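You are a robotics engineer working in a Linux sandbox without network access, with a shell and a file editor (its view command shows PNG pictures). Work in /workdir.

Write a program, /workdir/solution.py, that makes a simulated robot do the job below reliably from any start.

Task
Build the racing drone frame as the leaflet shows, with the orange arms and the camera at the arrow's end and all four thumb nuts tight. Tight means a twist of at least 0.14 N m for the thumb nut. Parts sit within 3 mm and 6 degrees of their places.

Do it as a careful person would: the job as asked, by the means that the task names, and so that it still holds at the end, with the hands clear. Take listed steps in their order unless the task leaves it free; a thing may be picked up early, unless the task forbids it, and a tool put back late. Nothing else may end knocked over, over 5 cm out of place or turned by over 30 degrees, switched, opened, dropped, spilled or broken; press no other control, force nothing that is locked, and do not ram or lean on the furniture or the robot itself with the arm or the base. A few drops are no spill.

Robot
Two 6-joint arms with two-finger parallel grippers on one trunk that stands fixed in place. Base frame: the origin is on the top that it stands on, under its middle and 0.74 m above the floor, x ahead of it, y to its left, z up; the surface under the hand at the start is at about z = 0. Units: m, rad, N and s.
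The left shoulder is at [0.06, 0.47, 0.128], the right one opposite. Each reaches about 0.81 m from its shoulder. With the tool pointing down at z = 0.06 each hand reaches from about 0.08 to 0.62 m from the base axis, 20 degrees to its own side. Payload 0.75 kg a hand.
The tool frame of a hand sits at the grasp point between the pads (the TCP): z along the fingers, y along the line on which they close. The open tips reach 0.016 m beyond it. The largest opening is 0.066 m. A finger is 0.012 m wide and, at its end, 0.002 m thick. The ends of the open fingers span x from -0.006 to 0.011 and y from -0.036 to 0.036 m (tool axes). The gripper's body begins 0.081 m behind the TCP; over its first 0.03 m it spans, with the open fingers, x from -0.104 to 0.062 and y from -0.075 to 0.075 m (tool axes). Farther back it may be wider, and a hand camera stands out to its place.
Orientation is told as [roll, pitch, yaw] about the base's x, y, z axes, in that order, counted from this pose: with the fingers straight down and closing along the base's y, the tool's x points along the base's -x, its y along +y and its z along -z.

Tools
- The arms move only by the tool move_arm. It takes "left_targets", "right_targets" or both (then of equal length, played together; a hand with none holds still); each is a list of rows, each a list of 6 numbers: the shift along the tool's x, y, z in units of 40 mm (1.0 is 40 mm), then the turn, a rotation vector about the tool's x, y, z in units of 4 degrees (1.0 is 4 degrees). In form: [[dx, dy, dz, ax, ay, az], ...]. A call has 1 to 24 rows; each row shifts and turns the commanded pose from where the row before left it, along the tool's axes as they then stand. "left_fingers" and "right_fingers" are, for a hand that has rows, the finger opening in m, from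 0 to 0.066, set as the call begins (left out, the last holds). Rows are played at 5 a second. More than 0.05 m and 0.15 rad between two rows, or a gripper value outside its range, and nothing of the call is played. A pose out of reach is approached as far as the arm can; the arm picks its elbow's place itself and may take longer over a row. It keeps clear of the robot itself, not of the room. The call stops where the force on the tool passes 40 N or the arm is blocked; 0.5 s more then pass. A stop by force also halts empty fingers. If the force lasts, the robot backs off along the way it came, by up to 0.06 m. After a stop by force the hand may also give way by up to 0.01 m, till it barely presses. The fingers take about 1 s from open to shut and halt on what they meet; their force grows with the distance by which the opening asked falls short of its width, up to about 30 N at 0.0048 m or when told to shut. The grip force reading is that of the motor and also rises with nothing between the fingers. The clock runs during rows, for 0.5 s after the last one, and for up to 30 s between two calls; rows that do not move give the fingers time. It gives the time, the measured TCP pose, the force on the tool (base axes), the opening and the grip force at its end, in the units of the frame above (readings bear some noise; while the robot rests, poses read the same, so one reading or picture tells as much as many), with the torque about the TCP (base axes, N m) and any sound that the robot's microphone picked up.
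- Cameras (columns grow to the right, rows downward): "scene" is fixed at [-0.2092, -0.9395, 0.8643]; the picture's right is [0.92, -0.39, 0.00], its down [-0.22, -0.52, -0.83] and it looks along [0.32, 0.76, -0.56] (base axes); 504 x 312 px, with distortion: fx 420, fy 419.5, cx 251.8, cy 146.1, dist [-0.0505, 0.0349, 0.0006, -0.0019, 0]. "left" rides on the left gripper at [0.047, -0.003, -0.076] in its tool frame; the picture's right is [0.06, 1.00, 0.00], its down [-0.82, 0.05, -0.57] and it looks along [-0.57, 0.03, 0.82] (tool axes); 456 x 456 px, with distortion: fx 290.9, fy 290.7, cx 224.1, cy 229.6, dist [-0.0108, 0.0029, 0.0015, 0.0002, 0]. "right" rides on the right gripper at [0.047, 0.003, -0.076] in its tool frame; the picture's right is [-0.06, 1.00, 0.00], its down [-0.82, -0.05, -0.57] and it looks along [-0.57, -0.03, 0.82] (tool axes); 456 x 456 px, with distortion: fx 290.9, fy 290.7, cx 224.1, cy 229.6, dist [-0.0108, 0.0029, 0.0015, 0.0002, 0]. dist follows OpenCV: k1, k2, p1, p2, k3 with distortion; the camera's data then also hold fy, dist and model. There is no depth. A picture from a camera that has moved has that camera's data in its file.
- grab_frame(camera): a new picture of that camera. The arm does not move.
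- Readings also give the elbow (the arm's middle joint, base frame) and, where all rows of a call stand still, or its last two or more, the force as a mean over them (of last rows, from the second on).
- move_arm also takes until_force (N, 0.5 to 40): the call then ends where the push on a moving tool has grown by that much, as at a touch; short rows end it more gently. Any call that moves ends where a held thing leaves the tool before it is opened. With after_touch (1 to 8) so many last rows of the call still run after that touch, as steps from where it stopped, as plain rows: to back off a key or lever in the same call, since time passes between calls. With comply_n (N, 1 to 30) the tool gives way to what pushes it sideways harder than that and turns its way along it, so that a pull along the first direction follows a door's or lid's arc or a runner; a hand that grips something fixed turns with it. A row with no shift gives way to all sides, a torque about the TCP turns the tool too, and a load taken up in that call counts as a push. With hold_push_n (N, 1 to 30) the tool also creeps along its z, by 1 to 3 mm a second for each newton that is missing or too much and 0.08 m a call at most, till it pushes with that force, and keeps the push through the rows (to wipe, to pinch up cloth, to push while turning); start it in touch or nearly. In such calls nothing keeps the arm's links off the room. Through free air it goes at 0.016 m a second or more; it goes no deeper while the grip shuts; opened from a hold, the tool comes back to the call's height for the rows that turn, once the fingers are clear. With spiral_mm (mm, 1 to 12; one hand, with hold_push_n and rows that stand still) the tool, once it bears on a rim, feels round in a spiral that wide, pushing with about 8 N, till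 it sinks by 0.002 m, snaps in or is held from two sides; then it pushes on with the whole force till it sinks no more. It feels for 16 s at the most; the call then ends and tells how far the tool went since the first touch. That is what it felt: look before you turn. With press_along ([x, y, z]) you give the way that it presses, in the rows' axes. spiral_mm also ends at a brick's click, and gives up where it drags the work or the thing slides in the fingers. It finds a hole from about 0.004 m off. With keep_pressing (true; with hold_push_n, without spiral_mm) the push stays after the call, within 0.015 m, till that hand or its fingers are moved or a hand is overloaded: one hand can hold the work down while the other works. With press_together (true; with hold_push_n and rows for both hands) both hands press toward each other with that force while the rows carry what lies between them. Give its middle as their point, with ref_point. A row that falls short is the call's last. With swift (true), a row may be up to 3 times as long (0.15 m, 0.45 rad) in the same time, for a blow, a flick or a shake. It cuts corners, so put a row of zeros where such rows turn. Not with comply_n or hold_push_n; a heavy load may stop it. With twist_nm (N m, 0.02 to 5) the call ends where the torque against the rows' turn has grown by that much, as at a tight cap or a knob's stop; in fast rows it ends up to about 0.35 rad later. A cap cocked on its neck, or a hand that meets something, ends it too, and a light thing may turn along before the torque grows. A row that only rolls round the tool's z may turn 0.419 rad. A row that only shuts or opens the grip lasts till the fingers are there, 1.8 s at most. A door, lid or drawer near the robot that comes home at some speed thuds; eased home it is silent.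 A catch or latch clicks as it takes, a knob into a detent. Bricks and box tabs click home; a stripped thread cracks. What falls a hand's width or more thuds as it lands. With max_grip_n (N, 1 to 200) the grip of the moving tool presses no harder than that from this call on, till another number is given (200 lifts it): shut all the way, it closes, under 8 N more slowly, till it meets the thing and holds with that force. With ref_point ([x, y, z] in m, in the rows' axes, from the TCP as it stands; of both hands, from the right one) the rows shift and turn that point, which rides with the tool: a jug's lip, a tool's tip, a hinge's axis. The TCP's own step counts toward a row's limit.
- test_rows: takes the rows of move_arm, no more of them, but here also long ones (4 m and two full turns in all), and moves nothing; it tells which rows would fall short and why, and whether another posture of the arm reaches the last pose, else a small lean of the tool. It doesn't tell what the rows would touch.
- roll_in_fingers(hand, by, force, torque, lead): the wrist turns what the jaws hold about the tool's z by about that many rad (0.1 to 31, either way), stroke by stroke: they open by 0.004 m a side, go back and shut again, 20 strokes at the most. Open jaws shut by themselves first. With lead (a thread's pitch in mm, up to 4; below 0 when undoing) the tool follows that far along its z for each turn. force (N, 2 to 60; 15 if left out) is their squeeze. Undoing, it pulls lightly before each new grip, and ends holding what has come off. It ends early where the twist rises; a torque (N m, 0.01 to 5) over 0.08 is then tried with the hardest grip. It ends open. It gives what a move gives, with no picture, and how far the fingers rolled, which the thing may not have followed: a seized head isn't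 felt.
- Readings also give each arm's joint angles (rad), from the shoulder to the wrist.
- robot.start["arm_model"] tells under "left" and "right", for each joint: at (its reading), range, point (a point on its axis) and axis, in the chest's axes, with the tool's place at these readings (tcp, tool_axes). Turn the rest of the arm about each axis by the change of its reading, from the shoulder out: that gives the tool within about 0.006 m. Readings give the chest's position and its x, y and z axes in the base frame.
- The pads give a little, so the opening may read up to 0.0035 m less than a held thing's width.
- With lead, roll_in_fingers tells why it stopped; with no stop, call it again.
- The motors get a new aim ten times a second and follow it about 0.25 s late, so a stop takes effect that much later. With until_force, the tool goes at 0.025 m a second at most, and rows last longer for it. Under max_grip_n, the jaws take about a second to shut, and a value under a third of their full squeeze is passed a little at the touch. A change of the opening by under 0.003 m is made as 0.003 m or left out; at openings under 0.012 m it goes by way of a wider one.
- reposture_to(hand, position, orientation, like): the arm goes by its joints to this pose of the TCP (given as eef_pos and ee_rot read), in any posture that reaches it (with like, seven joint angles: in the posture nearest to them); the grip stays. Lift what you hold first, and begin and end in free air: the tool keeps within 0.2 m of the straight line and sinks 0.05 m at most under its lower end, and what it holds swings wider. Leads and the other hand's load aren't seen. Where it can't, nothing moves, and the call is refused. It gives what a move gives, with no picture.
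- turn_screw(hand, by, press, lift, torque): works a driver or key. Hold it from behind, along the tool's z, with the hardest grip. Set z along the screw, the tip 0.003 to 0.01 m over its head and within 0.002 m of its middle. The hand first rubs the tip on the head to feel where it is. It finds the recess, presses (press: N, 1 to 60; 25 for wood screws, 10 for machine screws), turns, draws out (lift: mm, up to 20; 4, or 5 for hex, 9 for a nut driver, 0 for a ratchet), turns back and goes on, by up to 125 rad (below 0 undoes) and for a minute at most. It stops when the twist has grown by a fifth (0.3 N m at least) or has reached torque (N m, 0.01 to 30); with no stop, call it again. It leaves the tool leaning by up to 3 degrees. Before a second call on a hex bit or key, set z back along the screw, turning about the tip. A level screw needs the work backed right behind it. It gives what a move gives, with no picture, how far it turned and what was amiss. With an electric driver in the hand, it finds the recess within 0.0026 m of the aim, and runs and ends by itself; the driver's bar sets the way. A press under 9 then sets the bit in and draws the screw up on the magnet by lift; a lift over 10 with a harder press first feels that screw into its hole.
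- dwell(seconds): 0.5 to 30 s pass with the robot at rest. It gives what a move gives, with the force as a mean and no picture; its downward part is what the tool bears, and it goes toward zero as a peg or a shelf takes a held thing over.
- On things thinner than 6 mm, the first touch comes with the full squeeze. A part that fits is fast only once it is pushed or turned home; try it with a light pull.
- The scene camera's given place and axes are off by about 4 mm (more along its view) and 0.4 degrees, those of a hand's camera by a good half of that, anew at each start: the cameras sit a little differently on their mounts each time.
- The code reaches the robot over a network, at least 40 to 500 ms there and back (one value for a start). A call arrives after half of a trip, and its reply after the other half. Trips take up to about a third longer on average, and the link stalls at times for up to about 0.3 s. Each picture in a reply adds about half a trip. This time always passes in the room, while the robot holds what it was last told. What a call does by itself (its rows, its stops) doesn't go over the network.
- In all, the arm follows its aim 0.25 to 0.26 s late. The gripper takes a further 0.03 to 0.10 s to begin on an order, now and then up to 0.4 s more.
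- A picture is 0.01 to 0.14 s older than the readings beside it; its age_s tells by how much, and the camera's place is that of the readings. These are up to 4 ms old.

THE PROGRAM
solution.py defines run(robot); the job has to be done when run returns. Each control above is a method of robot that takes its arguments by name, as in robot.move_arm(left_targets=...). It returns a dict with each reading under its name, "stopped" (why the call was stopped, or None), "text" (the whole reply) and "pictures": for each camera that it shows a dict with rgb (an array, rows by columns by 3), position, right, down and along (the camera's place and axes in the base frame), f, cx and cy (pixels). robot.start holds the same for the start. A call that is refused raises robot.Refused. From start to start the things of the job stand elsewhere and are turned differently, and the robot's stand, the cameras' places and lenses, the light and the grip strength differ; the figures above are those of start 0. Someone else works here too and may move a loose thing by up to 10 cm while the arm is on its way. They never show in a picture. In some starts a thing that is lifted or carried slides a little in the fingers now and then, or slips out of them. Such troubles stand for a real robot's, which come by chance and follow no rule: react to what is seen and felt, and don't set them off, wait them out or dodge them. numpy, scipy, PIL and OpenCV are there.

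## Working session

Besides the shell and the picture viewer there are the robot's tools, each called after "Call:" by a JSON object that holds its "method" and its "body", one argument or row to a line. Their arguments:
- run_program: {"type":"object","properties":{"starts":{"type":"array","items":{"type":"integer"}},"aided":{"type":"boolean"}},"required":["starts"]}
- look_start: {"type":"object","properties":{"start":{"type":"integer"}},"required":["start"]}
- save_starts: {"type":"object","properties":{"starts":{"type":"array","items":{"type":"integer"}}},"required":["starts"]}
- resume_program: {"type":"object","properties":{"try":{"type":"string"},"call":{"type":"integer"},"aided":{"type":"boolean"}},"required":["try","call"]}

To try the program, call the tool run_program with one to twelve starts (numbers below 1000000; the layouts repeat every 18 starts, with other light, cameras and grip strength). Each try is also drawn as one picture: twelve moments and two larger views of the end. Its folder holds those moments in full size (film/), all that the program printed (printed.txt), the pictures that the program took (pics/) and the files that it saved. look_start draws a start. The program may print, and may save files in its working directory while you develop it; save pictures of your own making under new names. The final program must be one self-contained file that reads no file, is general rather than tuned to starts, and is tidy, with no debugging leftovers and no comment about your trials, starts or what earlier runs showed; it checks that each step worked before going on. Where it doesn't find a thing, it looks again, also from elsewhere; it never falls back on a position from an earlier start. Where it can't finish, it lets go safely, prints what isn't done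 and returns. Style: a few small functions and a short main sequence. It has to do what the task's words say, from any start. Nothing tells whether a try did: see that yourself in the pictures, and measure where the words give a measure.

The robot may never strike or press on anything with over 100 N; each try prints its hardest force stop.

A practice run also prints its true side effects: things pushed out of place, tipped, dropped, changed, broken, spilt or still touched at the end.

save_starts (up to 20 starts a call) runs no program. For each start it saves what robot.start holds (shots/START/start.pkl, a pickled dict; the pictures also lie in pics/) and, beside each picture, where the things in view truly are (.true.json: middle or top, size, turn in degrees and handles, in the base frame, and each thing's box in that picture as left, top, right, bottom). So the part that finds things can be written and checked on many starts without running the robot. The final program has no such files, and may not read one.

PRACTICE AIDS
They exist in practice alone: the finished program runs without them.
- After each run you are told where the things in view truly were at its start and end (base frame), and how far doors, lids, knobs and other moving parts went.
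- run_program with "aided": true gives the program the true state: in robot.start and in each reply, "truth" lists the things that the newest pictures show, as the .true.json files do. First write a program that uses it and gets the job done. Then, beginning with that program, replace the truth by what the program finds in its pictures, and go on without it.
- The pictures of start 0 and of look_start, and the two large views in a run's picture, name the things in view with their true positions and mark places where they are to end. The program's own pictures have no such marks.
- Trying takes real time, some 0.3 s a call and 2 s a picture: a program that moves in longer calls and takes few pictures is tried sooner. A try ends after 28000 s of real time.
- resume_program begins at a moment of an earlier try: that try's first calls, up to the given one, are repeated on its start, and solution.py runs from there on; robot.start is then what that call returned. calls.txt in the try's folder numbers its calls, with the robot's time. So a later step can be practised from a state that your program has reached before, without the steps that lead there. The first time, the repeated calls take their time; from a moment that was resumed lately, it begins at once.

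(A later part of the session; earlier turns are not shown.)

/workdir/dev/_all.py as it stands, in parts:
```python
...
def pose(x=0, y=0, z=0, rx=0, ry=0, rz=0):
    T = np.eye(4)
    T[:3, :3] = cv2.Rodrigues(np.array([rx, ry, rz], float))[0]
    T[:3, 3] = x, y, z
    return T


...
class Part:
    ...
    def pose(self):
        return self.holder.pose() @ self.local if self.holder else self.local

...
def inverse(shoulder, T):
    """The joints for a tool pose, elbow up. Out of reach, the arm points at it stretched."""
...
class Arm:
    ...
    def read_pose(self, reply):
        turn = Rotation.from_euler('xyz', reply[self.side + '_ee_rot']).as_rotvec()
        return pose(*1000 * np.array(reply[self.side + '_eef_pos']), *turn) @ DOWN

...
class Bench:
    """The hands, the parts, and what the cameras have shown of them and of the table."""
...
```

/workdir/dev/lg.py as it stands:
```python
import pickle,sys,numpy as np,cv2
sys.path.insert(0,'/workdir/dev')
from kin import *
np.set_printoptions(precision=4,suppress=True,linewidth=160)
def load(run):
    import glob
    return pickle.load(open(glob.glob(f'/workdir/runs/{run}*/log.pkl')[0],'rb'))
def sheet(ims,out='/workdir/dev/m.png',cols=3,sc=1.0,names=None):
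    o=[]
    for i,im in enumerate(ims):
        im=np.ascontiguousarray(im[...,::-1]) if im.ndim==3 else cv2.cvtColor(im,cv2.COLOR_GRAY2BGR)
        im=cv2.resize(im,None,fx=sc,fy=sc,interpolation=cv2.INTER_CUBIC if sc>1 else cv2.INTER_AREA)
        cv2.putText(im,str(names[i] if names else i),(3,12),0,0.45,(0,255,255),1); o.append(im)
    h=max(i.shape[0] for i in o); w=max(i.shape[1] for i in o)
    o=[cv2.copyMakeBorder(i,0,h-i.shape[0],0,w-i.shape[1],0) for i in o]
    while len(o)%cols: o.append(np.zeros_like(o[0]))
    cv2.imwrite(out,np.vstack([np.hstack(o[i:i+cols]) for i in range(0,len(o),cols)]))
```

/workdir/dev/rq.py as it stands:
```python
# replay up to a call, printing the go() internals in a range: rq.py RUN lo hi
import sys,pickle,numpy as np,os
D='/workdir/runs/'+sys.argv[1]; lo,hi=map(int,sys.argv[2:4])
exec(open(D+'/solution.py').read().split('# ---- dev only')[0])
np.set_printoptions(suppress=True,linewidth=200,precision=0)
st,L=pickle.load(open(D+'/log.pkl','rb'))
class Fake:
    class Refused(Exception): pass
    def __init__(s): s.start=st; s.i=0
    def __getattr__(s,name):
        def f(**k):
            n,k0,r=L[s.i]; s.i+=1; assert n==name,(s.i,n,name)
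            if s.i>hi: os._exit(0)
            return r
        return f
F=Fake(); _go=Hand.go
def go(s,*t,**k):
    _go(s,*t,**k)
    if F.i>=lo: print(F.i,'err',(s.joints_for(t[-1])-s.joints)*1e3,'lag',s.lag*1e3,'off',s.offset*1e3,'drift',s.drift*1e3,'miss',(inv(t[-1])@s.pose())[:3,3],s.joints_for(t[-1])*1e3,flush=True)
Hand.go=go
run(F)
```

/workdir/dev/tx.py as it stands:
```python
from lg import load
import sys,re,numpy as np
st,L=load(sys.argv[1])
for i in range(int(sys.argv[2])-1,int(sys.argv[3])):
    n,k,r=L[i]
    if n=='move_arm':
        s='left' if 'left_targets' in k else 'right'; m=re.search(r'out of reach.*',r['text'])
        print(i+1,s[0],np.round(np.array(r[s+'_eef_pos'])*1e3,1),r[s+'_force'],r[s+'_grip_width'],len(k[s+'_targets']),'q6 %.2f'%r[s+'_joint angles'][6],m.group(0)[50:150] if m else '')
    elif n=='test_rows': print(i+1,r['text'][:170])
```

```bash
cd /workdir/dev; export OMP_NUM_THREADS=1 OPENBLAS_NUM_THREADS=1; python rq.py 029_start148 1028 1046 > /tmp/o1 2>&1 & python rq.py 029_start149 947 965 > /tmp/o2 2>&1; wait; cat /tmp/o1 /tmp/o2 | sed 's/off \[[^]]*\]//' | cut -c1-200; python tx.py 029_start148 1029 1040 | head -5; python tx.py 029_start149 948 952; grep -h "> tighten" ../runs/029_start14[89]/events.txt
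```

```text
1028 err [ 3. -0.  0. -3. -5.  5.] lag [-0. -3. -2. -5. 10.  1.]  drift [-0.  2. -2. -3. -7. -0.] miss [ 0.  0. -1.] [ 737.  267. 2211. 1348.  725.  953.]
1030 err [13.  8. -5. -4. -1.  1.] lag [ -6.  15. -16.  -5.   3.  -5.]  drift [ 0.  0. -0.  0.  0. -0.] miss [ 6. -1. -2.] [-1219.   465.  1352.    66.  1328. -1141.]
1044 err [ 11. -10.  26.  -1. -13.  10.] lag [ 0.  9. -1. -6. -5.  0.]  drift [-1.  0. -1.  3.  3. -2.] miss [-3. -6. -2.] [-1217.   493.  1408.    63.  1243.  -291.]
1045 err [ 8. 10. 14.  3.  3.  3.] lag [ 5. 15.  8. -4. -3.  2.]  drift [-1.  0. -1.  3.  3. -2.] miss [-4. -6. -9.] [-1217.   500.  1417.    63.  1226.  -291.]
947 err [ -3.  -3.  -0. -11.   5.  10.] lag [ -0.  -3. -10.  -7.   9.   8.]  drift [ 0.  2.  3. -3. -3. -0.] miss [0. 0. 1.] [ 744.  315. 2109. 1311.  689. 1068.]
949 err [ 19.   5.   8.  12.  -1. -15.] lag [ -8.   8. -11. -11.  11.   6.]  drift [ 0.  0. -0. -0. -0. -0.] miss [ 9. -8. -4.] [-1090.   443.  1380.   -51.  1368. -1059.]
963 err [ 10.  -5.  16.   4. -12.  -4.] lag [-2.  5. -2. -9.  4.  3.]  drift [-1.  0. -5. -1.  7. -1.] miss [-1. -6. -2.] [-1089.   469.  1444.   -49.  1276.  -209.]
964 err [ 9. 13.  8.  6. -1. -3.] lag [ 3. 13.  3. -5.  3.  2.]  drift [-1.  0. -5. -1.  6. -1.] miss [-2. -6. -8.] [-1089.   476.  1453.   -49.  1260.  -209.]
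1029 r [ 262.6 -112.    29.9] [4.6, 4.3, -0.4] 0.0266 1 q6 0.95 
1030 l [231.   24.6  99.2] [-3.9, 14.3, -2.7] 0.0307 13 q6 1.14 
1031 l [231.   24.1  99.5] [-5.1, 14.7, -2.7] 0.0307 1 q6 1.02 
1032 l [230.9  23.9  99.8] [-1.9, 7.3, -0.4] 0.0307 1 q6 0.90 
1033 l [231.   23.5 100.1] [-5.6, 14.5, -2.8] 0.0307 1 q6 0.76 
948 r [288.7 -90.5  30.7] [-8.0, -8.9, 3.8] 0.0265 1 q6 1.06 
949 l [256.   47.8 103.6] [-6.5, 12.3, -1.8] 0.0306 12 q6 1.04 
950 l [256.   47.8 103.7] [-4.3, 9.6, -1.3] 0.0306 1 q6 0.92 
951 l [256.   47.8 103.7] [-3.7, 8.2, -1.0] 0.0306 1 q6 0.79 
952 l [255.9  47.8 103.7] [-3.5, 6.8, -0.1] 0.0306 1 q6 0.66 
 772 > tighten  c0 left motor 2 lean 0.65 yaw -0.03 0.070
 877 > tighten  c3 right motor 1 lean 0.65 yaw -0.02 0.033
 942 > tighten  c2 right motor 0 lean 0.65 yaw 0.40 0.007
1017 > tighten  c1 left motor 2 lean 0.80 yaw -0.35 0.014
1049 > tighten  c1 left motor 2 lean 0.80 yaw -0.35 0.003
 760 > tighten  c3 left motor 1 lean 0.65 yaw -0.01 0.070
 863 > tighten  c1 right motor 3 lean 0.65 yaw 0.40 0.007
 938 > tighten  c0 left motor 1 lean 0.80 yaw -0.35 0.009
 968 > tighten  c0 left motor 1 lean 0.80 yaw -0.35 0.009
1038 > tighten  c2 right motor 3 lean 0.80 yaw -0.36 0.019
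```

```bash
cd /workdir/dev; export OMP_NUM_THREADS=1 OPENBLAS_NUM_THREADS=1; cat > sw.py <<'EOF'
from eng import *
D=[];Q=[]
for run in sys.argv[1:]:
    st,L=load(run); b=Bench(type('F',(),dict(start=st))()); H={h.side:h for h in b.hands}; M={}; last={}; prev={}
    def cam(p):
        c=pose(*1000*np.array(p['position'])); c[:3,:3]=Rotation.from_matrix(np.c_[p['right'],p['down'],p['along']]).as_matrix(); return c
    for s in H: M[s]=inv(H[s].read_pose(st))@cam(st['pictures'][s]); last[s]=st
    for i,(n,k,r) in enumerate(L):
        if n=='move_arm':
            s='left' if 'left_targets' in k else 'right'; o='left' if s=='right' else 'right'
            prev[s]=last[s]; last[s]=r
            if o in prev and last[o] is L[i-1][2]:
                h=H[o]; Q.append(np.r_[i,inverse(h.shoulder,h.read_pose(r))-inverse(h.shoulder,h.read_pose(last[o])),inverse(h.shoulder,h.read_pose(last[o]))-inverse(h.shoulder,h.read_pose(prev[o]))])
        elif n=='grab_frame':
            s=k['camera']; h=H[s]; T=cam(r['pictures'][s])@inv(M[s]); T0=h.read_pose(last[s])
            D.append(np.r_[i,norm((T-T0)[:3,3]),1e3*(inverse(h.shoulder,T)-inverse(h.shoulder,T0)),norm((T0-h.read_pose(prev[s]))[:3,3])])
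print(list(r.keys()) if n=='grab_frame' else [list(x[2].keys()) for x in L if x[0]=='grab_frame'][0])
D=np.array(D); print(len(D),np.percentile(D[:,1],[50,90,99,100])); print(D[np.argsort(-D[:,1])[:14]].round(1)); print('survey',np.percentile(D[D[:,0]<26,1],[50,90,100]),'rest',np.percentile(D[D[:,0]>=26,1],[50,90,99,100]))
Q=np.array(Q); big=abs(Q[:,7])>0.5; print('after long q1 moves: further drift',(Q[big,1:7]*np.sign(Q[big,7:13])*1e3).mean(0),abs(Q[big,1:7]*1e3).max(0))
EOF
python sw.py 029_start141 029_start148 029_start149 029_start156
```

```text
['stopped', 'text', 'taken', 'truth', 'pictures']
985 [1.059 1.929 2.534 3.387]
[[ 996.     3.4   -3.9    7.3    4.2    5.6    1.9   -7.7   28.1]
 [ 154.     3.2   -2.6   -7.3   13.1    1.4   -3.8   -3.3   40.4]
 [1110.     3.     1.1   -6.2    0.1    0.3    0.8    0.5   48.4]
 [ 177.     2.9   -4.3   -4.8    8.1   -1.4   -1.6   -4.    47.7]
 [1112.     2.8    1.9    2.7  -12.    -1.9    7.     2.7   45.5]
 [ 317.     2.7    1.5   -9.4   11.     0.4   -2.4    2.1   20.5]
 [1059.     2.6    1.9   -3.6   -2.8   -1.4   -0.2    0.6   45. ]
 [  77.     2.6   -2.6   -7.9   10.7   -0.9   -2.    -2.    39.6]
 [ 321.     2.6   -0.4   -5.9   12.4    1.    -4.9   -0.6   21.7]
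 [ 842.     2.6    3.3    1.    -8.2   -2.6    4.1    4.4   48.4]
 [   4.     2.5   -5.     6.6   -7.1    0.2    2.1   -4.1  210.2]
 [ 177.     2.5   -0.4   -3.4    9.6    1.4   -3.9   -0.4   28.2]
 [ 163.     2.5    1.2    7.3  -17.5   -1.6   10.3    5.1   65.9]
 [ 823.     2.5   -1.7   -1.4    7.5   -0.    -1.6   -0.9   18.9]]
survey [1.033 1.884 2.528] rest [1.059 1.933 2.548 3.387]
after long q1 moves: further drift [ 1.215 -0.91  -2.07   0.151  0.833  0.195] [4.606 6.157 6.585 2.97  4.786 4.799]
```

```bash
cd /workdir; wc -l src/*; cat mk.sh; ls runs | tail -15
```

```text
  222 src/a_shapes.py
  161 src/b_vision.py
  165 src/c_filter.py
  120 src/d_hand.py
   61 src/e_steps.py
   84 src/f_map.py
   73 src/f_spot.py
  192 src/g_bench.py
  111 src/h_plan.py
  163 src/i_moves.py
  193 src/j_nuts.py
  164 src/k_main.py
 1709 total
#!/bin/sh
cd /workdir; cat src/[a-z]_*.py $1 > solution.py; python -c "import ast;ast.parse(open('solution.py').read())"; wc -l solution.py
028_start124
028_start16
028_start34
029_start141
029_start142
029_start143
029_start144
029_start145
029_start146
029_start147
029_start148
029_start149
029_start150
029_start151
029_start156
```

```bash
cd /workdir; cat src/g_bench.py
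```

```text
# ---------------------------------------------------------------------------------- the bench

MEASURING_ERROR = np.diag(np.square([0.18, 0.18, 0.4, 0.006, 0.006, 0.003]))
MOUNTED_ARM_ERROR = np.diag(np.square([0.5, 0.5, 2, 0.03, 0.02, 0.006]))  # such an arm is seldom seen whole
SIGHTING_ERROR = np.diag(np.square([2.5, 2.5, 3, 0.015, 0.015, 0.12]))
LYING_FLAT, PROPPED_UP = np.array([60, 60, 0.2, 0.002, 0.002, 0.5]), np.array([60, 60, 4, 0.08, 0.08, 0.5])
GOOD_MATCH, GOOD_SIGHTING, SURPRISING = 0.45, 0.6, 40
JOLT = 3.5  # by how many times its play a part may slide or be pushed between two looks


class Bench:
    """The hands, the parts, and what the cameras have shown of them and of the table."""

    def __init__(self, robot):
        self.belief = Belief()
        self.hands = [Hand(robot, self.belief, side) for side in ('left', 'right')]
        self.parts = [Part(self.belief, kind, SHAPES[kind]) for kind in ['bottom plate'] + [kind for kind, _ in STEPS]]
        self.frame = self.parts[0]
        self.home = self.site = None  # where the frame is meant to be built, and where it is growing
        self.fitted = []  # the mounted arms and nuts; the other parts have no play and become one with the frame
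        self.tight = []  # the corners whose nuts are tight
        self.shots, self.foreign = [], np.zeros(MAP_SIZE, np.float32)
        self.mat = self.bare = np.zeros(MAP_SIZE, bool)
        for hand in self.hands:
            own = Part(self.belief, 'fingers', Shape(fingers(hand.opening)))
            own.holder = hand
            self.measure(hand, View(robot.start['pictures'][hand.side], []), own)

    def known(self):
        return [part for part in self.parts if part.quality and (self.frame.quality or part.holder is not self.frame)]

    def loose(self, kind=None):
        """The known parts that are still to be mounted."""
        return [part for part in self.known() if part not in (self.frame, *self.fitted) and kind in (None, part.kind)]

    def lost(self):
        return [part for part in self.parts if not part.quality]

    def held(self, hand):
        return [part for part in self.parts if part.holder is hand]

    def nudge(self, share):
        """Allows for a touch of the frame."""
        for part in self.frame, *self.fitted:
            self.belief.loosen(part, share * part.play)

    def offset(self, part, seat):
        """The twist from a seat on the frame to a part."""
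        return twist(inv(self.frame.pose() @ seat) @ part.pose())

    def heights(self, *ignored):
        """A height map of all that stands on the table."""
        standing = [(part.shape, part.pose()) for part in self.known()
                    if part not in ignored and part.holder not in self.hands]
        return np.maximum(self.foreign, relief(standing + ROBOT_PARTS))

    def around(self, hand, part, T):
        """The other known parts near a pose, as (shape, pose in the hand's camera)."""
        return [(other.shape, inv(hand.camera()) @ other.pose()) for other in self.known()
                if other is not part and distance(other.pose(), T) < 200]

    def in_sight(self, hand, view, reach):
        """The known parts within reach of a hand's camera, those with the longest visible outline first."""
        def length(part):
            others = self.around(hand, part, part.pose())
            return outline(view, part.shape, part.seen_from(hand)[0], others, hand.camera()[2, :3]).weights.sum()
        parts = [part for part in self.known() if norm((part.pose() - hand.camera())[:3, 3]) < reach]
        return sorted(parts, key=length, reverse=True)

    def absorb(self, hand, part, found):
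        """Corrects the belief by a fit. One that surprises it shows that the part has moved or the arm has given."""
        Z, rows = part.seen_from(hand)
        soften = inv(np.eye(6) + found.information @ (MOUNTED_ARM_ERROR if part in self.fitted[:4] else MEASURING_ERROR))
        information = soften @ found.information
        pull = soften @ found.pull + information @ twist(inv(Z) @ found.pose)
        for member, jolt in [(mover, JOLT * mover.play) for mover in part.movers()] + [(hand, np.pad(JOINT_DRIFT, 6))]:
            scatter = information + information @ self.belief.spread(rows) @ information + 1e-6 * np.eye(6)
            if pull @ inv(scatter) @ pull > SURPRISING and part.quality:
                self.belief.loosen(member, jolt)
        self.belief.update(rows, information, pull)

    def measure(self, hand, view, part, insist=False):
        """Fits a part where it is believed, or with `insist` also around there. Gives the match, or None if hidden."""
        Z, rows = part.seen_from(hand)
        spread, others, up = self.belief.spread(rows), self.around(hand, part, part.pose()), hand.camera()[2, :3]
        found = fit(view, part.shape, Z, spread, others, up)
        if found and insist and found.match < 0.8:
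            moved = JOLT * np.hstack([rows[:, mover.at] * mover.play for mover in part.movers()])
            second = fit(view, part.shape, Z, spread + moved @ moved.T, others, up)
            found = second if second and second.match > found.match + 0.08 else found
        if found and found.match > GOOD_MATCH:
            self.absorb(hand, part, found)
        return found and found.match

    def watch(self, hand, *parts):
        """Takes a picture and measures these parts and those near by. One that has gone is a setback."""
        view, best = hand.view(), {}
        for part in dict.fromkeys([*self.in_sight(hand, view, 260), *parts]):
            match = self.measure(hand, view, part, insist=part in parts and best.get(part, 0) < 0.7)
            if match is not None:
                shown = [part] if part.kind in ROUND else part.movers()  # a nut says nothing of the frame's turn
                best.update({each: max(match, best.get(each, 0)) for each in shown})
        for part in parts:
            witnesses = part.movers() if part in self.fitted else [part]
            if part.quality and max((best[each] for each in witnesses if each in best), default=1) < GOOD_MATCH:
                witnesses[-1].quality = 0
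                raise Setback(f'the {part.kind} is not where it should be')

    def overview(self, hand):
        """Takes a picture from afar and checks the known parts in it. One that fails twice counts as lost."""
        view = hand.view()
        for part in self.in_sight(hand, view, 600):
            match = self.measure(hand, view, part)
            if match is not None and match < 0.3 and part not in self.fitted:
                part.quality = part.quality / 2 if part.quality > GOOD_SIGHTING else 0
        return view, colour_masks(view)

    def covered(self, hand, view, rim, colour=None):
        """The pixels that the known parts cover, or only their pieces of one colour."""
        return view.silhouette([(s, part.seen_from(hand)[0]) for part in self.known()
                                for s in part.shape.solids if colour in (None, s.colour)], rim)

    def scan(self, hand):
        """Looks for parts that stand upright on the table. A find takes the place of those that were seen worse."""
        view, masks = self.overview(hand)
        camera, finds = hand.camera(), []
        for kind, shape in SHAPES.items():
            for score, T in sightings(view, masks, camera, TABLE, shape, HANDLING[kind].rests[0], 1 if kind in ROUND else 48):
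                found = fit(view, shape, inv(camera) @ T, SIGHTING_ERROR, [], camera[2, :3])
                finds += [(score * found.match * (0.7 if abs(T[1, 3]) > 490 else 1), kind, T, found)] if found else []
        for quality, kind, T, found in sorted(finds, key=lambda find: -find[0]):
            alike, area = [part for part in self.parts if part.kind == kind], footprint(SHAPES[kind], camera @ found.pose)
            rivals = [part for part in self.known() if distance(part.pose(), T) < 200
                      and (area & footprint(part.shape, part.pose())).sum() > min(area.sum() / 5, 12)]
            part = min([rival for rival in rivals if rival in alike] or alike, key=lambda part: part.quality)
            if quality > max(GOOD_SIGHTING, *(rival.quality for rival in [part, *rivals])):
                for rival in rivals:
                    rival.quality = 0
                self.admit(hand, part, quality, T, found, LYING_FLAT)
        self.chart(hand, view, masks)

    def seek(self, hand):
        """Looks for the lost parts among the colours that nothing else explains. They may lie any way, on anything."""
        view, masks = self.overview(hand)
        heights = relief([(part.shape, part.pose()) for part in self.known()])
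        seats = [(self.frame.pose() @ seat)[:3, 3] for _, seat in STEPS]
        ground = np.r_[np.dstack([TABLE[..., :2], heights]).reshape(-1, 3), seats]
        for part in self.lost():
            unexplained = {name: mask * (1 - self.covered(hand, view, 7, name)) for name, mask in masks.items()}
            unexplained.update(dark=masks['dark'], steel=masks['steel'], ground=masks['ground'] | self.covered(hand, view, 7))
            find = max(self.candidates(hand, view, unexplained, ground, heights, part), key=lambda find: find[0], default=[0])
            if find[0] > GOOD_SIGHTING + 0.05:
                self.admit(hand, part, *find)
        self.chart(hand, view, masks)

    def candidates(self, hand, view, masks, ground, heights, part):
        """Fits of a lost part in each way that it can lie, as (quality, pose, fit, how it may stray from that pose)."""
        camera, load = hand.camera(), [other for other in self.parts if other.holder is part]
        shape = Shape(part.shape.solids + [s for other in load for s in placed(other.shape.solids, other.local)])
        for rest in HANDLING[part.kind].rests:
            count = 1 if part.kind in ROUND and rest[2, 2] ** 2 > 0.5 else 48
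            places = sightings(view, masks, camera, ground, shape, rest, count)
            if load:  # a frame with arms is unmistakable, and most likely still where it was
                places = [(1, T) for _, T in places + [(0, part.pose())]]
            for score, T in places:
                sigmas = PROPPED_UP if heights[footprint(shape, T)].any() else LYING_FLAT
                error = np.diag(np.square(sigmas * (0, 0, 1, 1, 1, 0)))
                turn = adjoint(pose(0, 0, 0, *-twist(T)[3:]))
                found = fit(view, shape, inv(camera) @ T, turn @ (SIGHTING_ERROR + error) @ turn.T,
                            self.around(hand, part, T), camera[2, :3])
                if found:
                    yield score * found.match * (0.7 if abs(T[1, 3]) > 490 else 1), T, found, sigmas

    def admit(self, hand, part, quality, T, found, sigmas):
        part.quality = 0
        part.place(None, T, sigmas)
        self.absorb(hand, part, found)
        part.quality = quality

    def chart(self, hand, view, masks):
        """Adds a picture to the table's map, and draws that anew with what is known by now of the arms' errors."""
        layers = np.dstack([masks['ground'] | self.covered(hand, view, 17), masks['white']])
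        self.shots.append((hand, hand.joints + hand.drift, view, layers))
        seen = np.zeros((*MAP_SIZE, 2), np.uint8)
        for hand, joints, view, layers in self.shots:
            camera = forward(hand.shoulder, joints + hand.offset)[0] @ hand.mount
            seen |= sample(layers, view.pixels(apply(inv(camera), TABLE)), cv2.INTER_NEAREST)
        self.mat, white = patches(seen[..., 0] == 0, 2, 2) == 0, seen[..., 1] > 0
        self.bare = patches(~self.mat & ~(white & (TABLE[..., 0] < WHITE_STRIP)), 2, 2) == 0
        self.foreign = foreign_heights(self.mat, white)
```

```bash
cd /workdir; cat src/d_hand.py src/k_main.py
```

```text
DEAD_BAND = np.array([0.0025, 0.018, 0.006, 0.002, 0.003, 0.003])
OPEN = 66
BASE_BERTH = 230  # the robot may refuse to bring the middle of a gripper's body nearer to its arm's base


def leg(shoulder, start, goal):
    """Tool poses along a straight line, with the wrist rolling evenly between its end stops."""
    first, last = inverse(shoulder, start), inverse(shoulder, goal)
    count = int(norm(goal[:3, 3] - start[:3, 3]) / 45) + 1
    while True:
        poses = [start]
        for share in np.arange(1, count + 1) / count:
            joints = first + share * (last - first)
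            T = forward(shoulder, joints)[0]
            T[:3, 3] = start[:3, 3] + share * (goal[:3, 3] - start[:3, 3])
            poses.append(T @ pose(rz=joints[5] - inverse(shoulder, T)[5]))
        turn = max(norm(twist(inv(a) @ b)[3:]) for a, b in zip(poses, poses[1:]))
        if turn < 0.145:
            return poses[1:]
        count = int(count * turn / 0.14) + 1


class Hand(Arm):
    """Moves an arm to true poses, making up for its joints' offsets, sag and friction."""

    def __init__(self, robot, belief, side):
        super().__init__(belief, side, robot.start)
        self.robot = robot
        self.aim, self.lag = self.read_pose(robot.start), np.zeros(6)
        self.missed = []  # the tool poses that it did not get to

    def joints_for(self, tool):
        return inverse(self.shoulder, tool) - self.offset - self.drift

    def slack(self, tool):
        """How far, in rad, a pose keeps the joints from their ends, and the elbow and wrist from stretching."""
        joints = self.joints_for(tool)
        return min(*(joints - self.limits[:, 0]), *(self.limits[:, 1] - joints), joints[2] - 0.45, joints[4] - 0.1)

    def forearm(self, tool):
        """Where the elbow and the wrist are at a tool pose."""
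        waist, lean = self.joints_for(tool)[:2]
        elbow = pose(*self.shoulder, rz=waist) @ pose(ry=lean) @ LINKS[1]
        return elbow[:3, 3], tool[:3, 3] - WRIST_TO_TCP * tool[:3, 2]

    def crowding(self, tool):
        """How deep a pose brings the gripper's body into the berth around the arm's base."""
        return max(BASE_BERTH - norm(tool[:3, 3] - 95 * tool[:3, 2] - self.shoulder + (0, 0, 80)), 0)

    def targets(self, poses):
        steps = [twist(inv(a) @ b) for a, b in zip([self.aim] + poses, poses)]
        return (steps / np.repeat([40, np.radians(4)], 3)).tolist()

    def shies_from(self, tool):
        """Asks the robot whether it would stop short of a pose to keep clear of its own base."""
        if not self.crowding(tool):
            return False
        goal = forward(self.shoulder, self.joints_for(tool))[0]
        way = leg(self.shoulder, self.aim, pose(z=120) @ goal)
        poses = way[::len(way) // 20 + 1] + [way[-1], pose(z=40) @ goal, goal]
        return f' {len(poses)} (row' in self.robot.test_rows(**{self.side + '_targets': self.targets(poses)})['text']

    def play(self, poses, opening=None, **options):
        """Sends the aim through these poses. Gives the reason if it was stopped on the way."""
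        rows = self.targets(poses)
        if opening is not None:
            options[self.side + '_fingers'] = min(opening, OPEN) / 1000
        for first in range(0, len(rows), 24):
            reply = self.robot.move_arm(**{self.side + '_targets': rows[first:first + 24]}, **options)
            self.take(reply)
            if reply['stopped']:
                self.aim = self.read_pose(reply)
                return reply['stopped']
        self.aim = poses[-1]
        return None

    def go(self, *tools, opening=None, learn=0.6):
        """Moves along straight legs. The share `learn` of the last miss is taken for lag."""
        poses, before = [self.aim], self.joints
        for tool in tools:
            joints = self.joints_for(tool)
            command = joints + self.lag + DEAD_BAND * np.tanh((joints - before) / 0.002)
            command = np.clip(command, *(self.limits + (0.01, -0.01)).T)
            poses += leg(self.shoulder, poses[-1], forward(self.shoulder, command)[0])
            before = joints
        stopped = self.play(poses[1:], opening)
        if stopped:
            raise Setback(stopped)
        self.lag = np.clip(self.lag + learn * np.clip(joints - self.joints, -0.03, 0.03), -0.05, 0.05)

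    def trim(self, shift):
        """Moves the tool a little, mostly by the joints that stick least."""
        tool, screws = forward(self.shoulder, self.joints + self.offset + self.drift)
        effects = (adjoint(pose(*-tool[:3, 3])) @ screws)[:3]
        self.go(pose(*screws @ (np.linalg.pinv(effects / DEAD_BAND) @ shift / DEAD_BAND)) @ tool, learn=0.5)

    def settle(self, goal, tolerance):
        """Goes to a pose and trims the miss, growing more lenient with each try."""
        self.go(goal)
        for limit in np.geomspace(tolerance, 2.2, 8):
            miss = (inv(goal) @ self.pose())[:3, 3]
            if norm(miss[:2]) < limit and abs(miss[2]) < 2 * limit:
                return
            if norm(miss) > 10:
                break
            self.trim(-goal[:3, :3] @ miss)
        self.missed.append(goal)
        raise Setback('the fingers do not get to their place')

    def roll(self, angle, **options):
        self.play([self.aim @ pose(rz=a) for a in np.linspace(0, angle, int(abs(angle) / 0.41) + 2)[1:]], **options)

    def grip(self, opening):
        self.play([self.aim], opening)

    def view(self):
        picture = self.robot.grab_frame(camera=self.side)['pictures'][self.side]
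        return View(picture, [(f, inv(self.mount)) for f in fingers(self.opening)])


# ---------------------------------------------------------------------------------- the steps

LOOKOUTS = (360, 480, -0.5), (380, 270, -1.05), (360, 180, 0), (180, 60, 2.1), (200, 240, 1.05)


def lookout(x, y, yaw, z=250):
    return pose(x, y, z, rz=yaw) @ DOWN @ pose(ry=0.26)


def all_lookouts(bench, turn=0.0):
    """Poses from which each hand looks over its half of the table."""
    return [(hand, lookout(x, side * y, side * (yaw + turn))) for hand, side in zip(bench.hands, (1, -1))
            for x, y, yaw in LOOKOUTS]


def survey(bench):
    for hand, tool in all_lookouts(bench):
        make_way(bench, hand)
        hand.go(tool)
        bench.scan(hand)


def find_lost(bench):
    """Looks for each lost part, first around its last place and then all over the table."""
    while bench.lost():
        part = bench.lost()[0]
        x, y = part.pose()[:2, 3]
        close = [(by_distance(bench, part.pose())[0], lookout(np.clip(x, 170, 380), y, yaw, 190)) for yaw in (0, 1.6, -1.6)]
        wide = sorted(all_lookouts(bench, -0.7) + all_lookouts(bench, 0.7), key=lambda item: distance(item[1], part.pose()))
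        for hand, tool in close + wide:
            if not part.quality and Room(bench.heights(), OPEN).cost(hand, aloft(hand, tool, 0)) < 3:
                make_way(bench, hand)
                travel(bench, hand, tool, OPEN)
                bench.seek(hand)
        if not part.quality:
            raise Trouble(f'the {part.kind} is not to be found')


def free_hands(bench):
    """Sets down what a hand still holds, and draws the hands back."""
    for hand in bench.hands:
        for part in bench.held(hand):
            if hand.opening > part.width / 2:
                room = room_for(bench, part, part.width)
                places = parking_places(bench, part) + [(100, part.pose())]
                put(bench, hand, part, cheapest(places, lambda place: room.cost(hand, place @ inv(part.local), 30))[1])
            else:
                part.holder, part.local, part.quality = None, part.pose(), 0
        if hand.pose()[2, 3] < 100:
            draw_back(hand, hand.opening + CLEARANCE)


def attempt(bench, step, *arguments):
    """Runs a step. After a setback it frees the hands, finds the parts again and starts the step over."""
    for setbacks in range(8):
        try:
            if setbacks:
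                free_hands(bench)
            find_lost(bench)
            return step(bench, *arguments)
        except Setback as setback:
            print(f'Trying again: {setback}.')
    raise Trouble('too many setbacks')


def park(bench, parts):
    """Carries one of these parts to a handy place, or else a neighbour that may be in the fingers' way."""
    neighbours = [other for other in bench.loose() if other not in parts
                  and any(distance(other.pose(), part.pose()) < NEARBY for part in parts)]
    for part in parts + neighbours:
        handling, places = HANDLING[part.kind], parking_places(bench, part, parts * (part in neighbours))
        plan = best_plan(bench, part, handling.grasps + handling.other_grasps, places)[1]
        if plan:
            return carry(bench, plan)
    parts[0].quality = 0
    raise Setback(f'the {parts[0].kind} seems to lie where no hand can take it')


def clear_site(bench, margin):
    """Carries away what lies where the frame is to grow."""
    taken = footprint(FINISHED, bench.site, margin)
    for _ in range(20):
        in_the_way = [part for part in bench.loose() if (taken & footprint(part.shape, part.pose())).any()]
        if not in_the_way:
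            return
        park(bench, in_the_way)
    raise Trouble('there is no room for the frame')


def place_plate(bench):
    """Clears a site that both hands reach well, and moves the bottom plate there."""
    bench.home = bench.site = choose_site(bench)
    clear_site(bench, 15)
    if not np.allclose(bench.site, bench.frame.pose(), atol=0.1):
        plan = best_plan(bench, bench.frame, HANDLING['bottom plate'].grasps, [(0, bench.site)])[1]
        if not plan:
            raise Trouble('the bottom plate lies where no hand can take it')
        carry(bench, plan)


def seated(bench, kind, seat):
    """The loose part of that kind which is seen on the seat, if any. A nut counts once it rests on the bolt."""
    limits = np.array([2.5, 2.5, 4.5 + NUT_RISE * (kind == 'thumb nut'), 0.1, 0.1, 0.2 if kind in ROUND else 0.08])
    for part in bench.loose(kind):
        if any((abs(bench.offset(part, seat @ alias)) < limits).all() for alias in HANDLING[kind].aliases):
            return part
    return None


def plan_mount(bench, kind, seat):
    """Chooses the handiest part of a kind. If none can go straight to the seat, one is shifted first."""
    for _ in range(5):
        goals = seat_choices(kind, bench.frame.pose() @ seat)
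        plan = cheapest(best_plan(bench, part, HANDLING[kind].grasps, goals) for part in bench.loose(kind))[1]
        if plan:
            return plan
        park(bench, bench.loose(kind))
    raise Setback(f'no hand can bring the {kind} to its seat')


def fit_part(bench, kind, seat):
    """Puts a part of this kind on its seat. A nut is also run down its bolt."""
    if not seated(bench, kind, seat):
        bench.site = bench.frame.pose()
        clear_site(bench, 6)
        plan = plan_mount(bench, kind, seat)
        choice = inv(bench.frame.pose()) @ plan.goal
        pick(bench, plan)
        mount(bench, plan._replace(goal=bench.frame.pose() @ choice))
    part = seated(bench, kind, seat)
    if not part:
        raise Setback(f'the {kind} is not down on its seat')
    if not kind.endswith(('arm', 'nut')):
        bench.parts.remove(part)
        bench.frame.shape = Shape(bench.frame.shape.solids + placed(part.shape.solids, seat))
        return
    rise = (NUT_RISE - PITCH * part.turned / (2 * pi)) * (kind == 'thumb nut')
    part.place(bench.frame, seat @ pose(z=rise), (0.25, 0.25, 0.2, 0.004, 0.004, 0.02))
    part.play = ON_BOLT
    if kind == 'thumb nut':
        run_down(bench, part)
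    bench.fitted.append(part)


def run(robot):
    bench = Bench(robot)
    to_do = [('place the bottom plate', place_plate)]
    for kind, seat in STEPS:
        to_do += [(f'fit the {kind}', fit_part, kind, seat)] + [('slide the frame back', slide_home)] * (kind == 'thumb nut')
    to_do += [('tighten the first nut', tighten_first)] + [('tighten the next nut', tighten_next)] * 3
    try:
        survey(bench)
        while to_do:
            attempt(bench, *to_do[0][1:])
            to_do.pop(0)
        rest(bench, *bench.hands)
        print('The frame is built and its four thumb nuts are tight.')
    except (Trouble, Setback, robot.Refused) as trouble:
        print(f'Giving up: {trouble}. Not done: {", ".join(step[0] for step in to_do)}.')
        with suppress(Trouble, Setback, robot.Refused):
            free_hands(bench)
            rest(bench, *bench.hands)
```

```bash
cd /workdir; cat src/i_moves.py src/j_nuts.py
```

```text
# ---------------------------------------------------------------------------------- moves

def aloft(hand, tool, height):
    """A pose over this one at that height or more, drawn in to where the arm reaches."""
    T = tool.copy()
    T[2, 3] = max(T[2, 3], height)
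    wrist = T[:3, 3] - WRIST_TO_TCP * T[:3, 2] - hand.shoulder
    T[:2, 3] -= wrist[:2] * max(1 - np.sqrt(594 ** 2 - wrist[2] ** 2) / norm(wrist[:2]), 0)
    return T


def travel(bench, hand, goal, opening=None):
    """Goes up, across by the lowest clear route, and down to the goal."""
    heights, routes = bench.heights(), []
    room = Room(heights + 15 * (heights > 0), OPEN, *(apply(p.local, p.shape.edges[::8, :3]) for p in bench.held(hand)))
    for height in (90, 130, 190):
        start, end = aloft(hand, hand.pose(), height), aloft(hand, goal, height)
        lane = [aloft(hand, pose(np.clip(T[0, 3], 200, 360) - T[0, 3]) @ T, height) for T in (start, end)]
        routes += [(height / 50, [start, end]), (height / 50 + 1, [start, *lane, end])]

    def risk(route):
        return sum(room.cost(hand, T, 30) for a, b in zip(route, route[1:]) for T in leg(hand.shoulder, a, b)) / 3
    hand.go(*cheapest(routes, risk)[1], aloft(hand, goal, 0), opening=opening)


def rest(bench, *hands):
    """Sends hands up to their own sides."""
    for hand in hands:
        goal = pose(260, hand.shoulder[1], 250) @ DOWN
        if norm((hand.pose() - goal)[:3, 3]) > 60:
            travel(bench, hand, goal)


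def make_way(bench, hand):
    rest(bench, *(other for other in bench.hands if other is not hand))


def grips(hand, part):
    """Whether the opening fits the part."""
    return -4 < hand.opening - part.width < 2


def take_hold(bench, plan):
    """Looks at the part from two heights and grips it."""
    part, hand = plan.part, plan.hand
    part.local, part.width, part.turned = part.local @ plan.alias, plan.grasp.width, 0

    def before(gap):
        return part.pose() @ plan.grasp.tool @ pose(z=-gap)
    make_way(bench, hand)
    travel(bench, hand, before(70), OPEN)
    bench.belief.loosen(part, ON_TABLE)
    bench.watch(hand, part)
    first_seen = part.pose()
    hand.go(before(28), opening=part.width + CLEARANCE)
    bench.watch(hand, part)
    if distance(first_seen, part.pose()) > 5:
        raise Setback(f'the {part.kind} is being moved')
    hand.go(before(5))
    hand.settle(before(0), 0.6)
    hand.grip(0)
    if not grips(hand, part):
        part.quality = 0
        raise Setback(f'the fingers missed the {part.kind}')


def pick(bench, plan):
    """Lifts a part and sees how it sits in the fingers."""
    part, hand = plan.part, plan.hand
    take_hold(bench, plan)
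    local = inv(hand.pose()) @ part.pose()
    local[1, 3] = inv(plan.grasp.tool)[1, 3]
    part.place(hand, local, HELD)
    hand.go(pose(z=25) @ hand.pose())
    bench.watch(hand, part)


def lower(hand, part, goal):
    """Presses the held part lightly down onto its goal."""
    hand.go(pose(z=4) @ goal @ inv(part.local), learn=0.2)
    for push in (2, 4.5, 7):
        if push == 2 or (part.pose() - goal)[2, 3] > 1.3:
            hand.go(pose(z=-push) @ goal @ inv(part.local), learn=0)


def let_go(bench, hand, part, holder, where, sigmas):
    """Opens, draws back and sees that the part has stayed."""
    hand.grip(part.width + CLEARANCE)
    part.place(holder, where, sigmas)
    hand.go(aloft(hand, hand.pose() @ pose(z=-45), 0))
    bench.watch(hand, *filter(None, (holder, part)))


def put(bench, hand, part, goal):
    travel(bench, hand, pose(z=20) @ goal @ inv(part.local))
    bench.watch(hand, part)
    lower(hand, part, goal)
    let_go(bench, hand, part, None, goal, SET_DOWN)


def carry(bench, plan):
    pick(bench, plan)
    put(bench, plan.hand, plan.part, plan.goal)


def thread_on(bench, hand, part, seat):
    """Feeds the held part over the bolt tips. Tells whether it went on."""
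    tips, is_nut = BOLT_TIP - seat[2, 3], part.kind == 'thumb nut'

    def go(height, **options):
        hand.go(bench.frame.pose() @ pose(z=height) @ seat @ inv(part.local), **options)

    def error():
        step = bench.offset(part, seat)
        return norm(step[:2]) + 30 * abs(step[5]) * (part.kind not in ROUND), step[2]
    go(tips + 14)
    bench.watch(hand, bench.frame, part)
    go(tips + 7)
    go(tips + 3)
    bench.watch(hand, bench.frame, part)
    for _ in range(5):
        if error()[0] > 0.6:
            go(tips + 2.5)
    go(tips - 2, learn=0.3)
    go(tips - 7, learn=0)
    if error()[1] > tips - (1 if is_nut else 5):
        go(tips - 10, learn=0)
    bench.nudge(0.25)
    bench.watch(hand, bench.frame, part)
    return error()[0] < 1.2 and error()[1] < tips if is_nut else error()[0] < 2.5 and error()[1] < tips - 4.5


def press_home(bench, hand, part, seat):
    """Slides the held part down where the bolts guide it, and swivels it a little if it stays on top of a pin."""
    guided = seat @ pose(*np.clip(bench.offset(part, seat)[:2], -0.5, 0.5))
    for swivel in (0, 0, 0.025, -0.025):
        hand.go(bench.frame.pose() @ pose(z=9) @ guided @ inv(part.local), learn=0.3)
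        bench.nudge(0.25)
        bench.watch(hand, bench.frame, part)
        lower(hand, part, bench.frame.pose() @ guided @ pose(rz=swivel))
        bench.nudge(0.25)
        bench.watch(hand, bench.frame, part)
        if bench.offset(part, seat)[2] < (2.2 if part.kind.endswith('arm') else 4):
            return
    raise Setback(f'the {part.kind} does not go down to its seat')


def mount(bench, plan):
    """Brings the held part onto its seat and lets go of it there."""
    part, hand, frame = plan.part, plan.hand, bench.frame
    seat, is_nut = inv(frame.pose()) @ plan.goal, part.kind == 'thumb nut'
    clear = pose(z=BOLT_TIP - seat[2, 3] + 30) @ plan.goal @ inv(part.local)
    room = room_for(bench, part, part.width)
    travel(bench, hand, clear @ min(HANDLING[part.kind].peeks, key=lambda peek: room.cost(hand, clear @ peek)))
    bench.belief.loosen(part, HELD / 3)
    bench.watch(hand, frame, part)
    if not any(thread_on(bench, hand, part, seat) for _ in range(4)):
        raise Setback(f'the {part.kind} does not go over the bolts')
    if not is_nut:
        press_home(bench, hand, part, seat)
    let_go(bench, hand, part, frame, seat @ pose(z=NUT_RISE * is_nut), HELD)


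# ---------------------------------------------------------------------------------- thumb nuts

NUT_GRASP = HANDLING['thumb nut'].grasps[0]
NUT_SEAT, NUT_RISE, PITCH = 43, 4.4, 0.8  # a nut on the bolt's tip is NUT_RISE over its seat
STROKE, FREE_RUN = 5.3, 36.6  # most of the wrist's range, and how far a nut turns to just short of its seat
TIGHT, SLIPPING = 0.18, 0.25  # N m: what is asked plus the reading's noise, and about where the pads slip
ARM_PLAY = 0.07  # how far a loose arm can swing on its pins
SWEEP = 135  # the radius that a turning gripper needs
Hold = namedtuple('Hold', 'corner hand other motor tool')


def around_nut(hand, nut, roll):
    """The upright tool pose on a nut, with the wrist at this roll angle."""
    tool = pose(*nut.pose()[:3, 3]) @ NUT_GRASP.tool
    return tool @ pose(rz=roll - hand.joints_for(tool)[5])


def grip_nut(bench, hand, nut, roll):
    """Opens, winds the wrist back to this roll angle, centres on the nut and grips it."""
    hand.grip(nut.width + CLEARANCE)
    hand.roll(roll - hand.joints[5])
    bench.nudge(0.5)
    bench.watch(hand, nut)
    if (hand.pose() - around_nut(hand, nut, roll))[2, 3] > 10:
        hand.go(pose(z=6) @ around_nut(hand, nut, roll))
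    hand.settle(around_nut(hand, nut, roll), 0.8)
    hand.grip(0)
    if not grips(hand, nut):
        raise Setback('the fingers missed the thumb nut')


def turn_nut(bench, hand, nut, angle, **options):
    before = hand.joints[5]
    hand.roll(angle, **options)
    nut.turned += hand.joints[5] - before
    drop = PITCH * (hand.joints[5] - before) / (2 * pi)
    nut.local[2, 3] = max(nut.local[2, 3] - drop, NUT_SEAT)
    bench.belief.loosen(nut, (0, 0, drop / 3, 0, 0, 0))


def long_stroke(bench, hand, nut, angle):
    """Spins the nut by that angle, or until it resists. A light push down keeps the frame from spinning along."""
    grip_nut(bench, hand, nut, -angle / 2)
    hand.go(pose(z=-2) @ hand.pose(), learn=0)
    turn_nut(bench, hand, nut, angle, twist_nm=0.1)


def firm_stroke(bench, hand, nut, roll, idle):
    """Turns the nut in small steps around that roll angle. Gives the highest torque that two steps agree on."""
    grip_nut(bench, hand, nut, roll - 0.45)
    torques, peak = [], 0
    while len(torques) < 7 and peak < SLIPPING and grips(hand, nut):
        turn_nut(bench, hand, nut, 0.13)
        torques.append(hand.torque - idle)
        peak = max(peak, sum(torques[-2:]) / 2)
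    return peak


def idle_torque(hand):
    """What the wrist's own friction reads as."""
    torques = []
    for _ in range(10):
        hand.roll(0.13)
        torques.append(hand.torque)
    return np.mean(torques)


def draw_back(hand, opening):
    hand.grip(opening)
    hand.go(aloft(hand, hand.pose() @ pose(z=-50), 0))


def run_down(bench, nut):
    """Spins a nut most of the way down its bolt."""
    hand, nut.width = min(bench.hands, key=lambda hand: distance(hand.pose(), nut.pose())), NUT_GRASP.width
    make_way(bench, hand)
    travel(bench, hand, pose(z=35) @ around_nut(hand, nut, -STROKE / 2), nut.width + CLEARANCE)
    for _ in range(10):
        if nut.turned < FREE_RUN - 0.5:
            long_stroke(bench, hand, nut, min(STROKE, FREE_RUN - nut.turned))
    draw_back(hand, nut.width + CLEARANCE)
    bench.nudge(0.5)
    bench.watch(hand, bench.frame, nut)


def slide_home(bench):
    """Turning the nuts walks the frame over the table. This slides it back by the top plate's knob."""
    frame = bench.frame
    walked = twist(inv(bench.home) @ frame.pose())
    if norm(walked[:2]) < 12 and abs(walked[5]) < 0.14:
        return
    knob = [grasp(22, 0, 0, 46, k * pi / 2) for k in range(4)]
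    plan = best_plan(bench, frame, knob, [(0, frame.pose())])[1]
    if plan:
        take_hold(bench, plan)
        plan.hand.go(bench.home @ inv(frame.pose()) @ plan.hand.pose())
        let_go(bench, plan.hand, frame, None, bench.home, SET_DOWN)


def screw_down(bench, hand, nut, motor):
    """Tightens the nut until two strokes have reached the torque. The pads bear the push from the held motor."""
    x, y = (nut.pose() - motor)[:2, 3]
    across = (hand.joints_for(pose(*nut.pose()[:3, 3], rz=np.arctan2(y, x)) @ DOWN)[5] + pi / 2) % pi - pi / 2
    travel(bench, hand, pose(z=35) @ around_nut(hand, nut, across - 1.3), nut.width + CLEARANCE)
    idle, peaks = idle_torque(hand), []
    while sum(peak > TIGHT for peak in peaks) < 2:
        if len(peaks) > 20:
            raise Setback('the thumb nut does not get tight')
        if len(peaks) > 4 and peaks[-1] < 0.06:
            long_stroke(bench, hand, nut, STROKE)
        peaks.append(firm_stroke(bench, hand, nut, across, idle))


def swing_of(bench, corner):
    """How far an arm is turned from the middle of its play."""
    return bench.offset(bench.fitted[corner], STEPS[corner][1])[5]


def grip_motor(bench, hand, corner, swing, tool):
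    """Closes a hand on an arm's motor where it would be at that swing of the arm."""
    tool, frame = STEPS[corner][1] @ pose(y=9 * swing, rz=swing) @ tool, bench.frame
    make_way(bench, hand)
    travel(bench, hand, frame.pose() @ tool @ pose(z=-65), 50)
    for gap in 38, 8:
        bench.watch(hand, bench.fitted[corner])
        hand.go(frame.pose() @ tool @ pose(z=-gap))
    hand.settle(frame.pose() @ tool, 0.8)
    hand.grip(0)


def straighten(bench, corner):
    """Swings a loose arm into the middle of its play."""
    arm = bench.fitted[corner]
    room = Room(bench.heights(arm), 50)
    hand, tool = cheapest((extra + room.cost(hand, arm.pose() @ tool, 20) + rank, (hand, tool))
                          for rank, hand in enumerate(by_distance(bench, arm.pose() @ pose(MOTOR)))
                          for extra, tool in UPRIGHT_ON_MOTOR)[1]
    for _ in range(3):
        if abs(swing_of(bench, corner)) > 0.02:
            grip_motor(bench, hand, corner, -0.005, tool)
            draw_back(hand, 50)
            bench.nudge(1)
            bench.watch(hand, bench.frame, arm)


def holds(bench, corner, motor):
    """The ways in which one hand can turn a nut while the other leans away from it on a motor, with their cost."""
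    nut, arm = bench.fitted[4 + corner], bench.fitted[motor]
    x, y = -(pose(-MOTOR) @ inv(arm.pose()) @ nut.pose())[:2, 3]
    room = Room(bench.heights(arm, nut), 50)
    for hand, other in bench.hands, bench.hands[::-1]:
        turning = 10 * max(0.4 - hand.slack(around_nut(hand, nut, 0)), 0) + distance(nut.pose(), pose(*hand.shoulder)) / 100
        for extra, tool in motor_grips(np.arctan2(y, x) + (0, 0.4, -0.4), (0.5, 0.65, 0.8, 0.35)):
            points = room.outline(other, arm.pose() @ tool)
            gap = norm(points[points[:, 2] > 120, :2] - nut.pose()[:2, 3], axis=1).min()
            cost = extra + turning + room.cost(other, arm.pose() @ tool, 20) + max(SWEEP + 15 - gap, 0) / 5
            yield cost, Hold(corner, hand, other, motor, tool)


def tighten(bench, hold, swing):
    """Tightens a nut while the other hand keeps the frame from turning."""
    nut = bench.fitted[4 + hold.corner]
    grip_motor(bench, hold.other, hold.motor, swing, hold.tool)
    screw_down(bench, hold.hand, nut, bench.fitted[hold.motor].pose() @ pose(MOTOR))
    draw_back(hold.hand, nut.width + CLEARANCE)
    draw_back(hold.other, 50)
    bench.nudge(1)
    bench.belief.loosen(nut, (0, 0, 2, 0, 0, 0))
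    bench.watch(hold.hand, bench.frame, nut)
    if nut.local[2, 3] > NUT_SEAT + 3:
        raise Trouble('a thumb nut jams above its seat')
    bench.tight.append(hold.corner)


def tighten_first(bench):
    """The first nut clamps all arms but the opposite one. So they are set straight, and that one is held at its stop."""
    hold = cheapest(option for corner in range(4) for option in holds(bench, corner, corner ^ 2))[1]
    for corner in {0, 1, 2, 3} - {hold.motor}:
        straighten(bench, corner)
    tighten(bench, hold, ARM_PLAY)


def tighten_next(bench):
    """Tightens a further nut, holding the frame by an arm that is clamped."""
    loose = [bench.tight[0] ^ 2] if len(bench.tight) == 1 else []
    for corner in loose:
        straighten(bench, corner)
    hold = cheapest(option for corner in range(4) for motor in range(4)
                    if corner not in bench.tight and motor not in (corner, *loose)
                    for option in holds(bench, corner, motor))[1]
    tighten(bench, hold, swing_of(bench, hold.motor))
```

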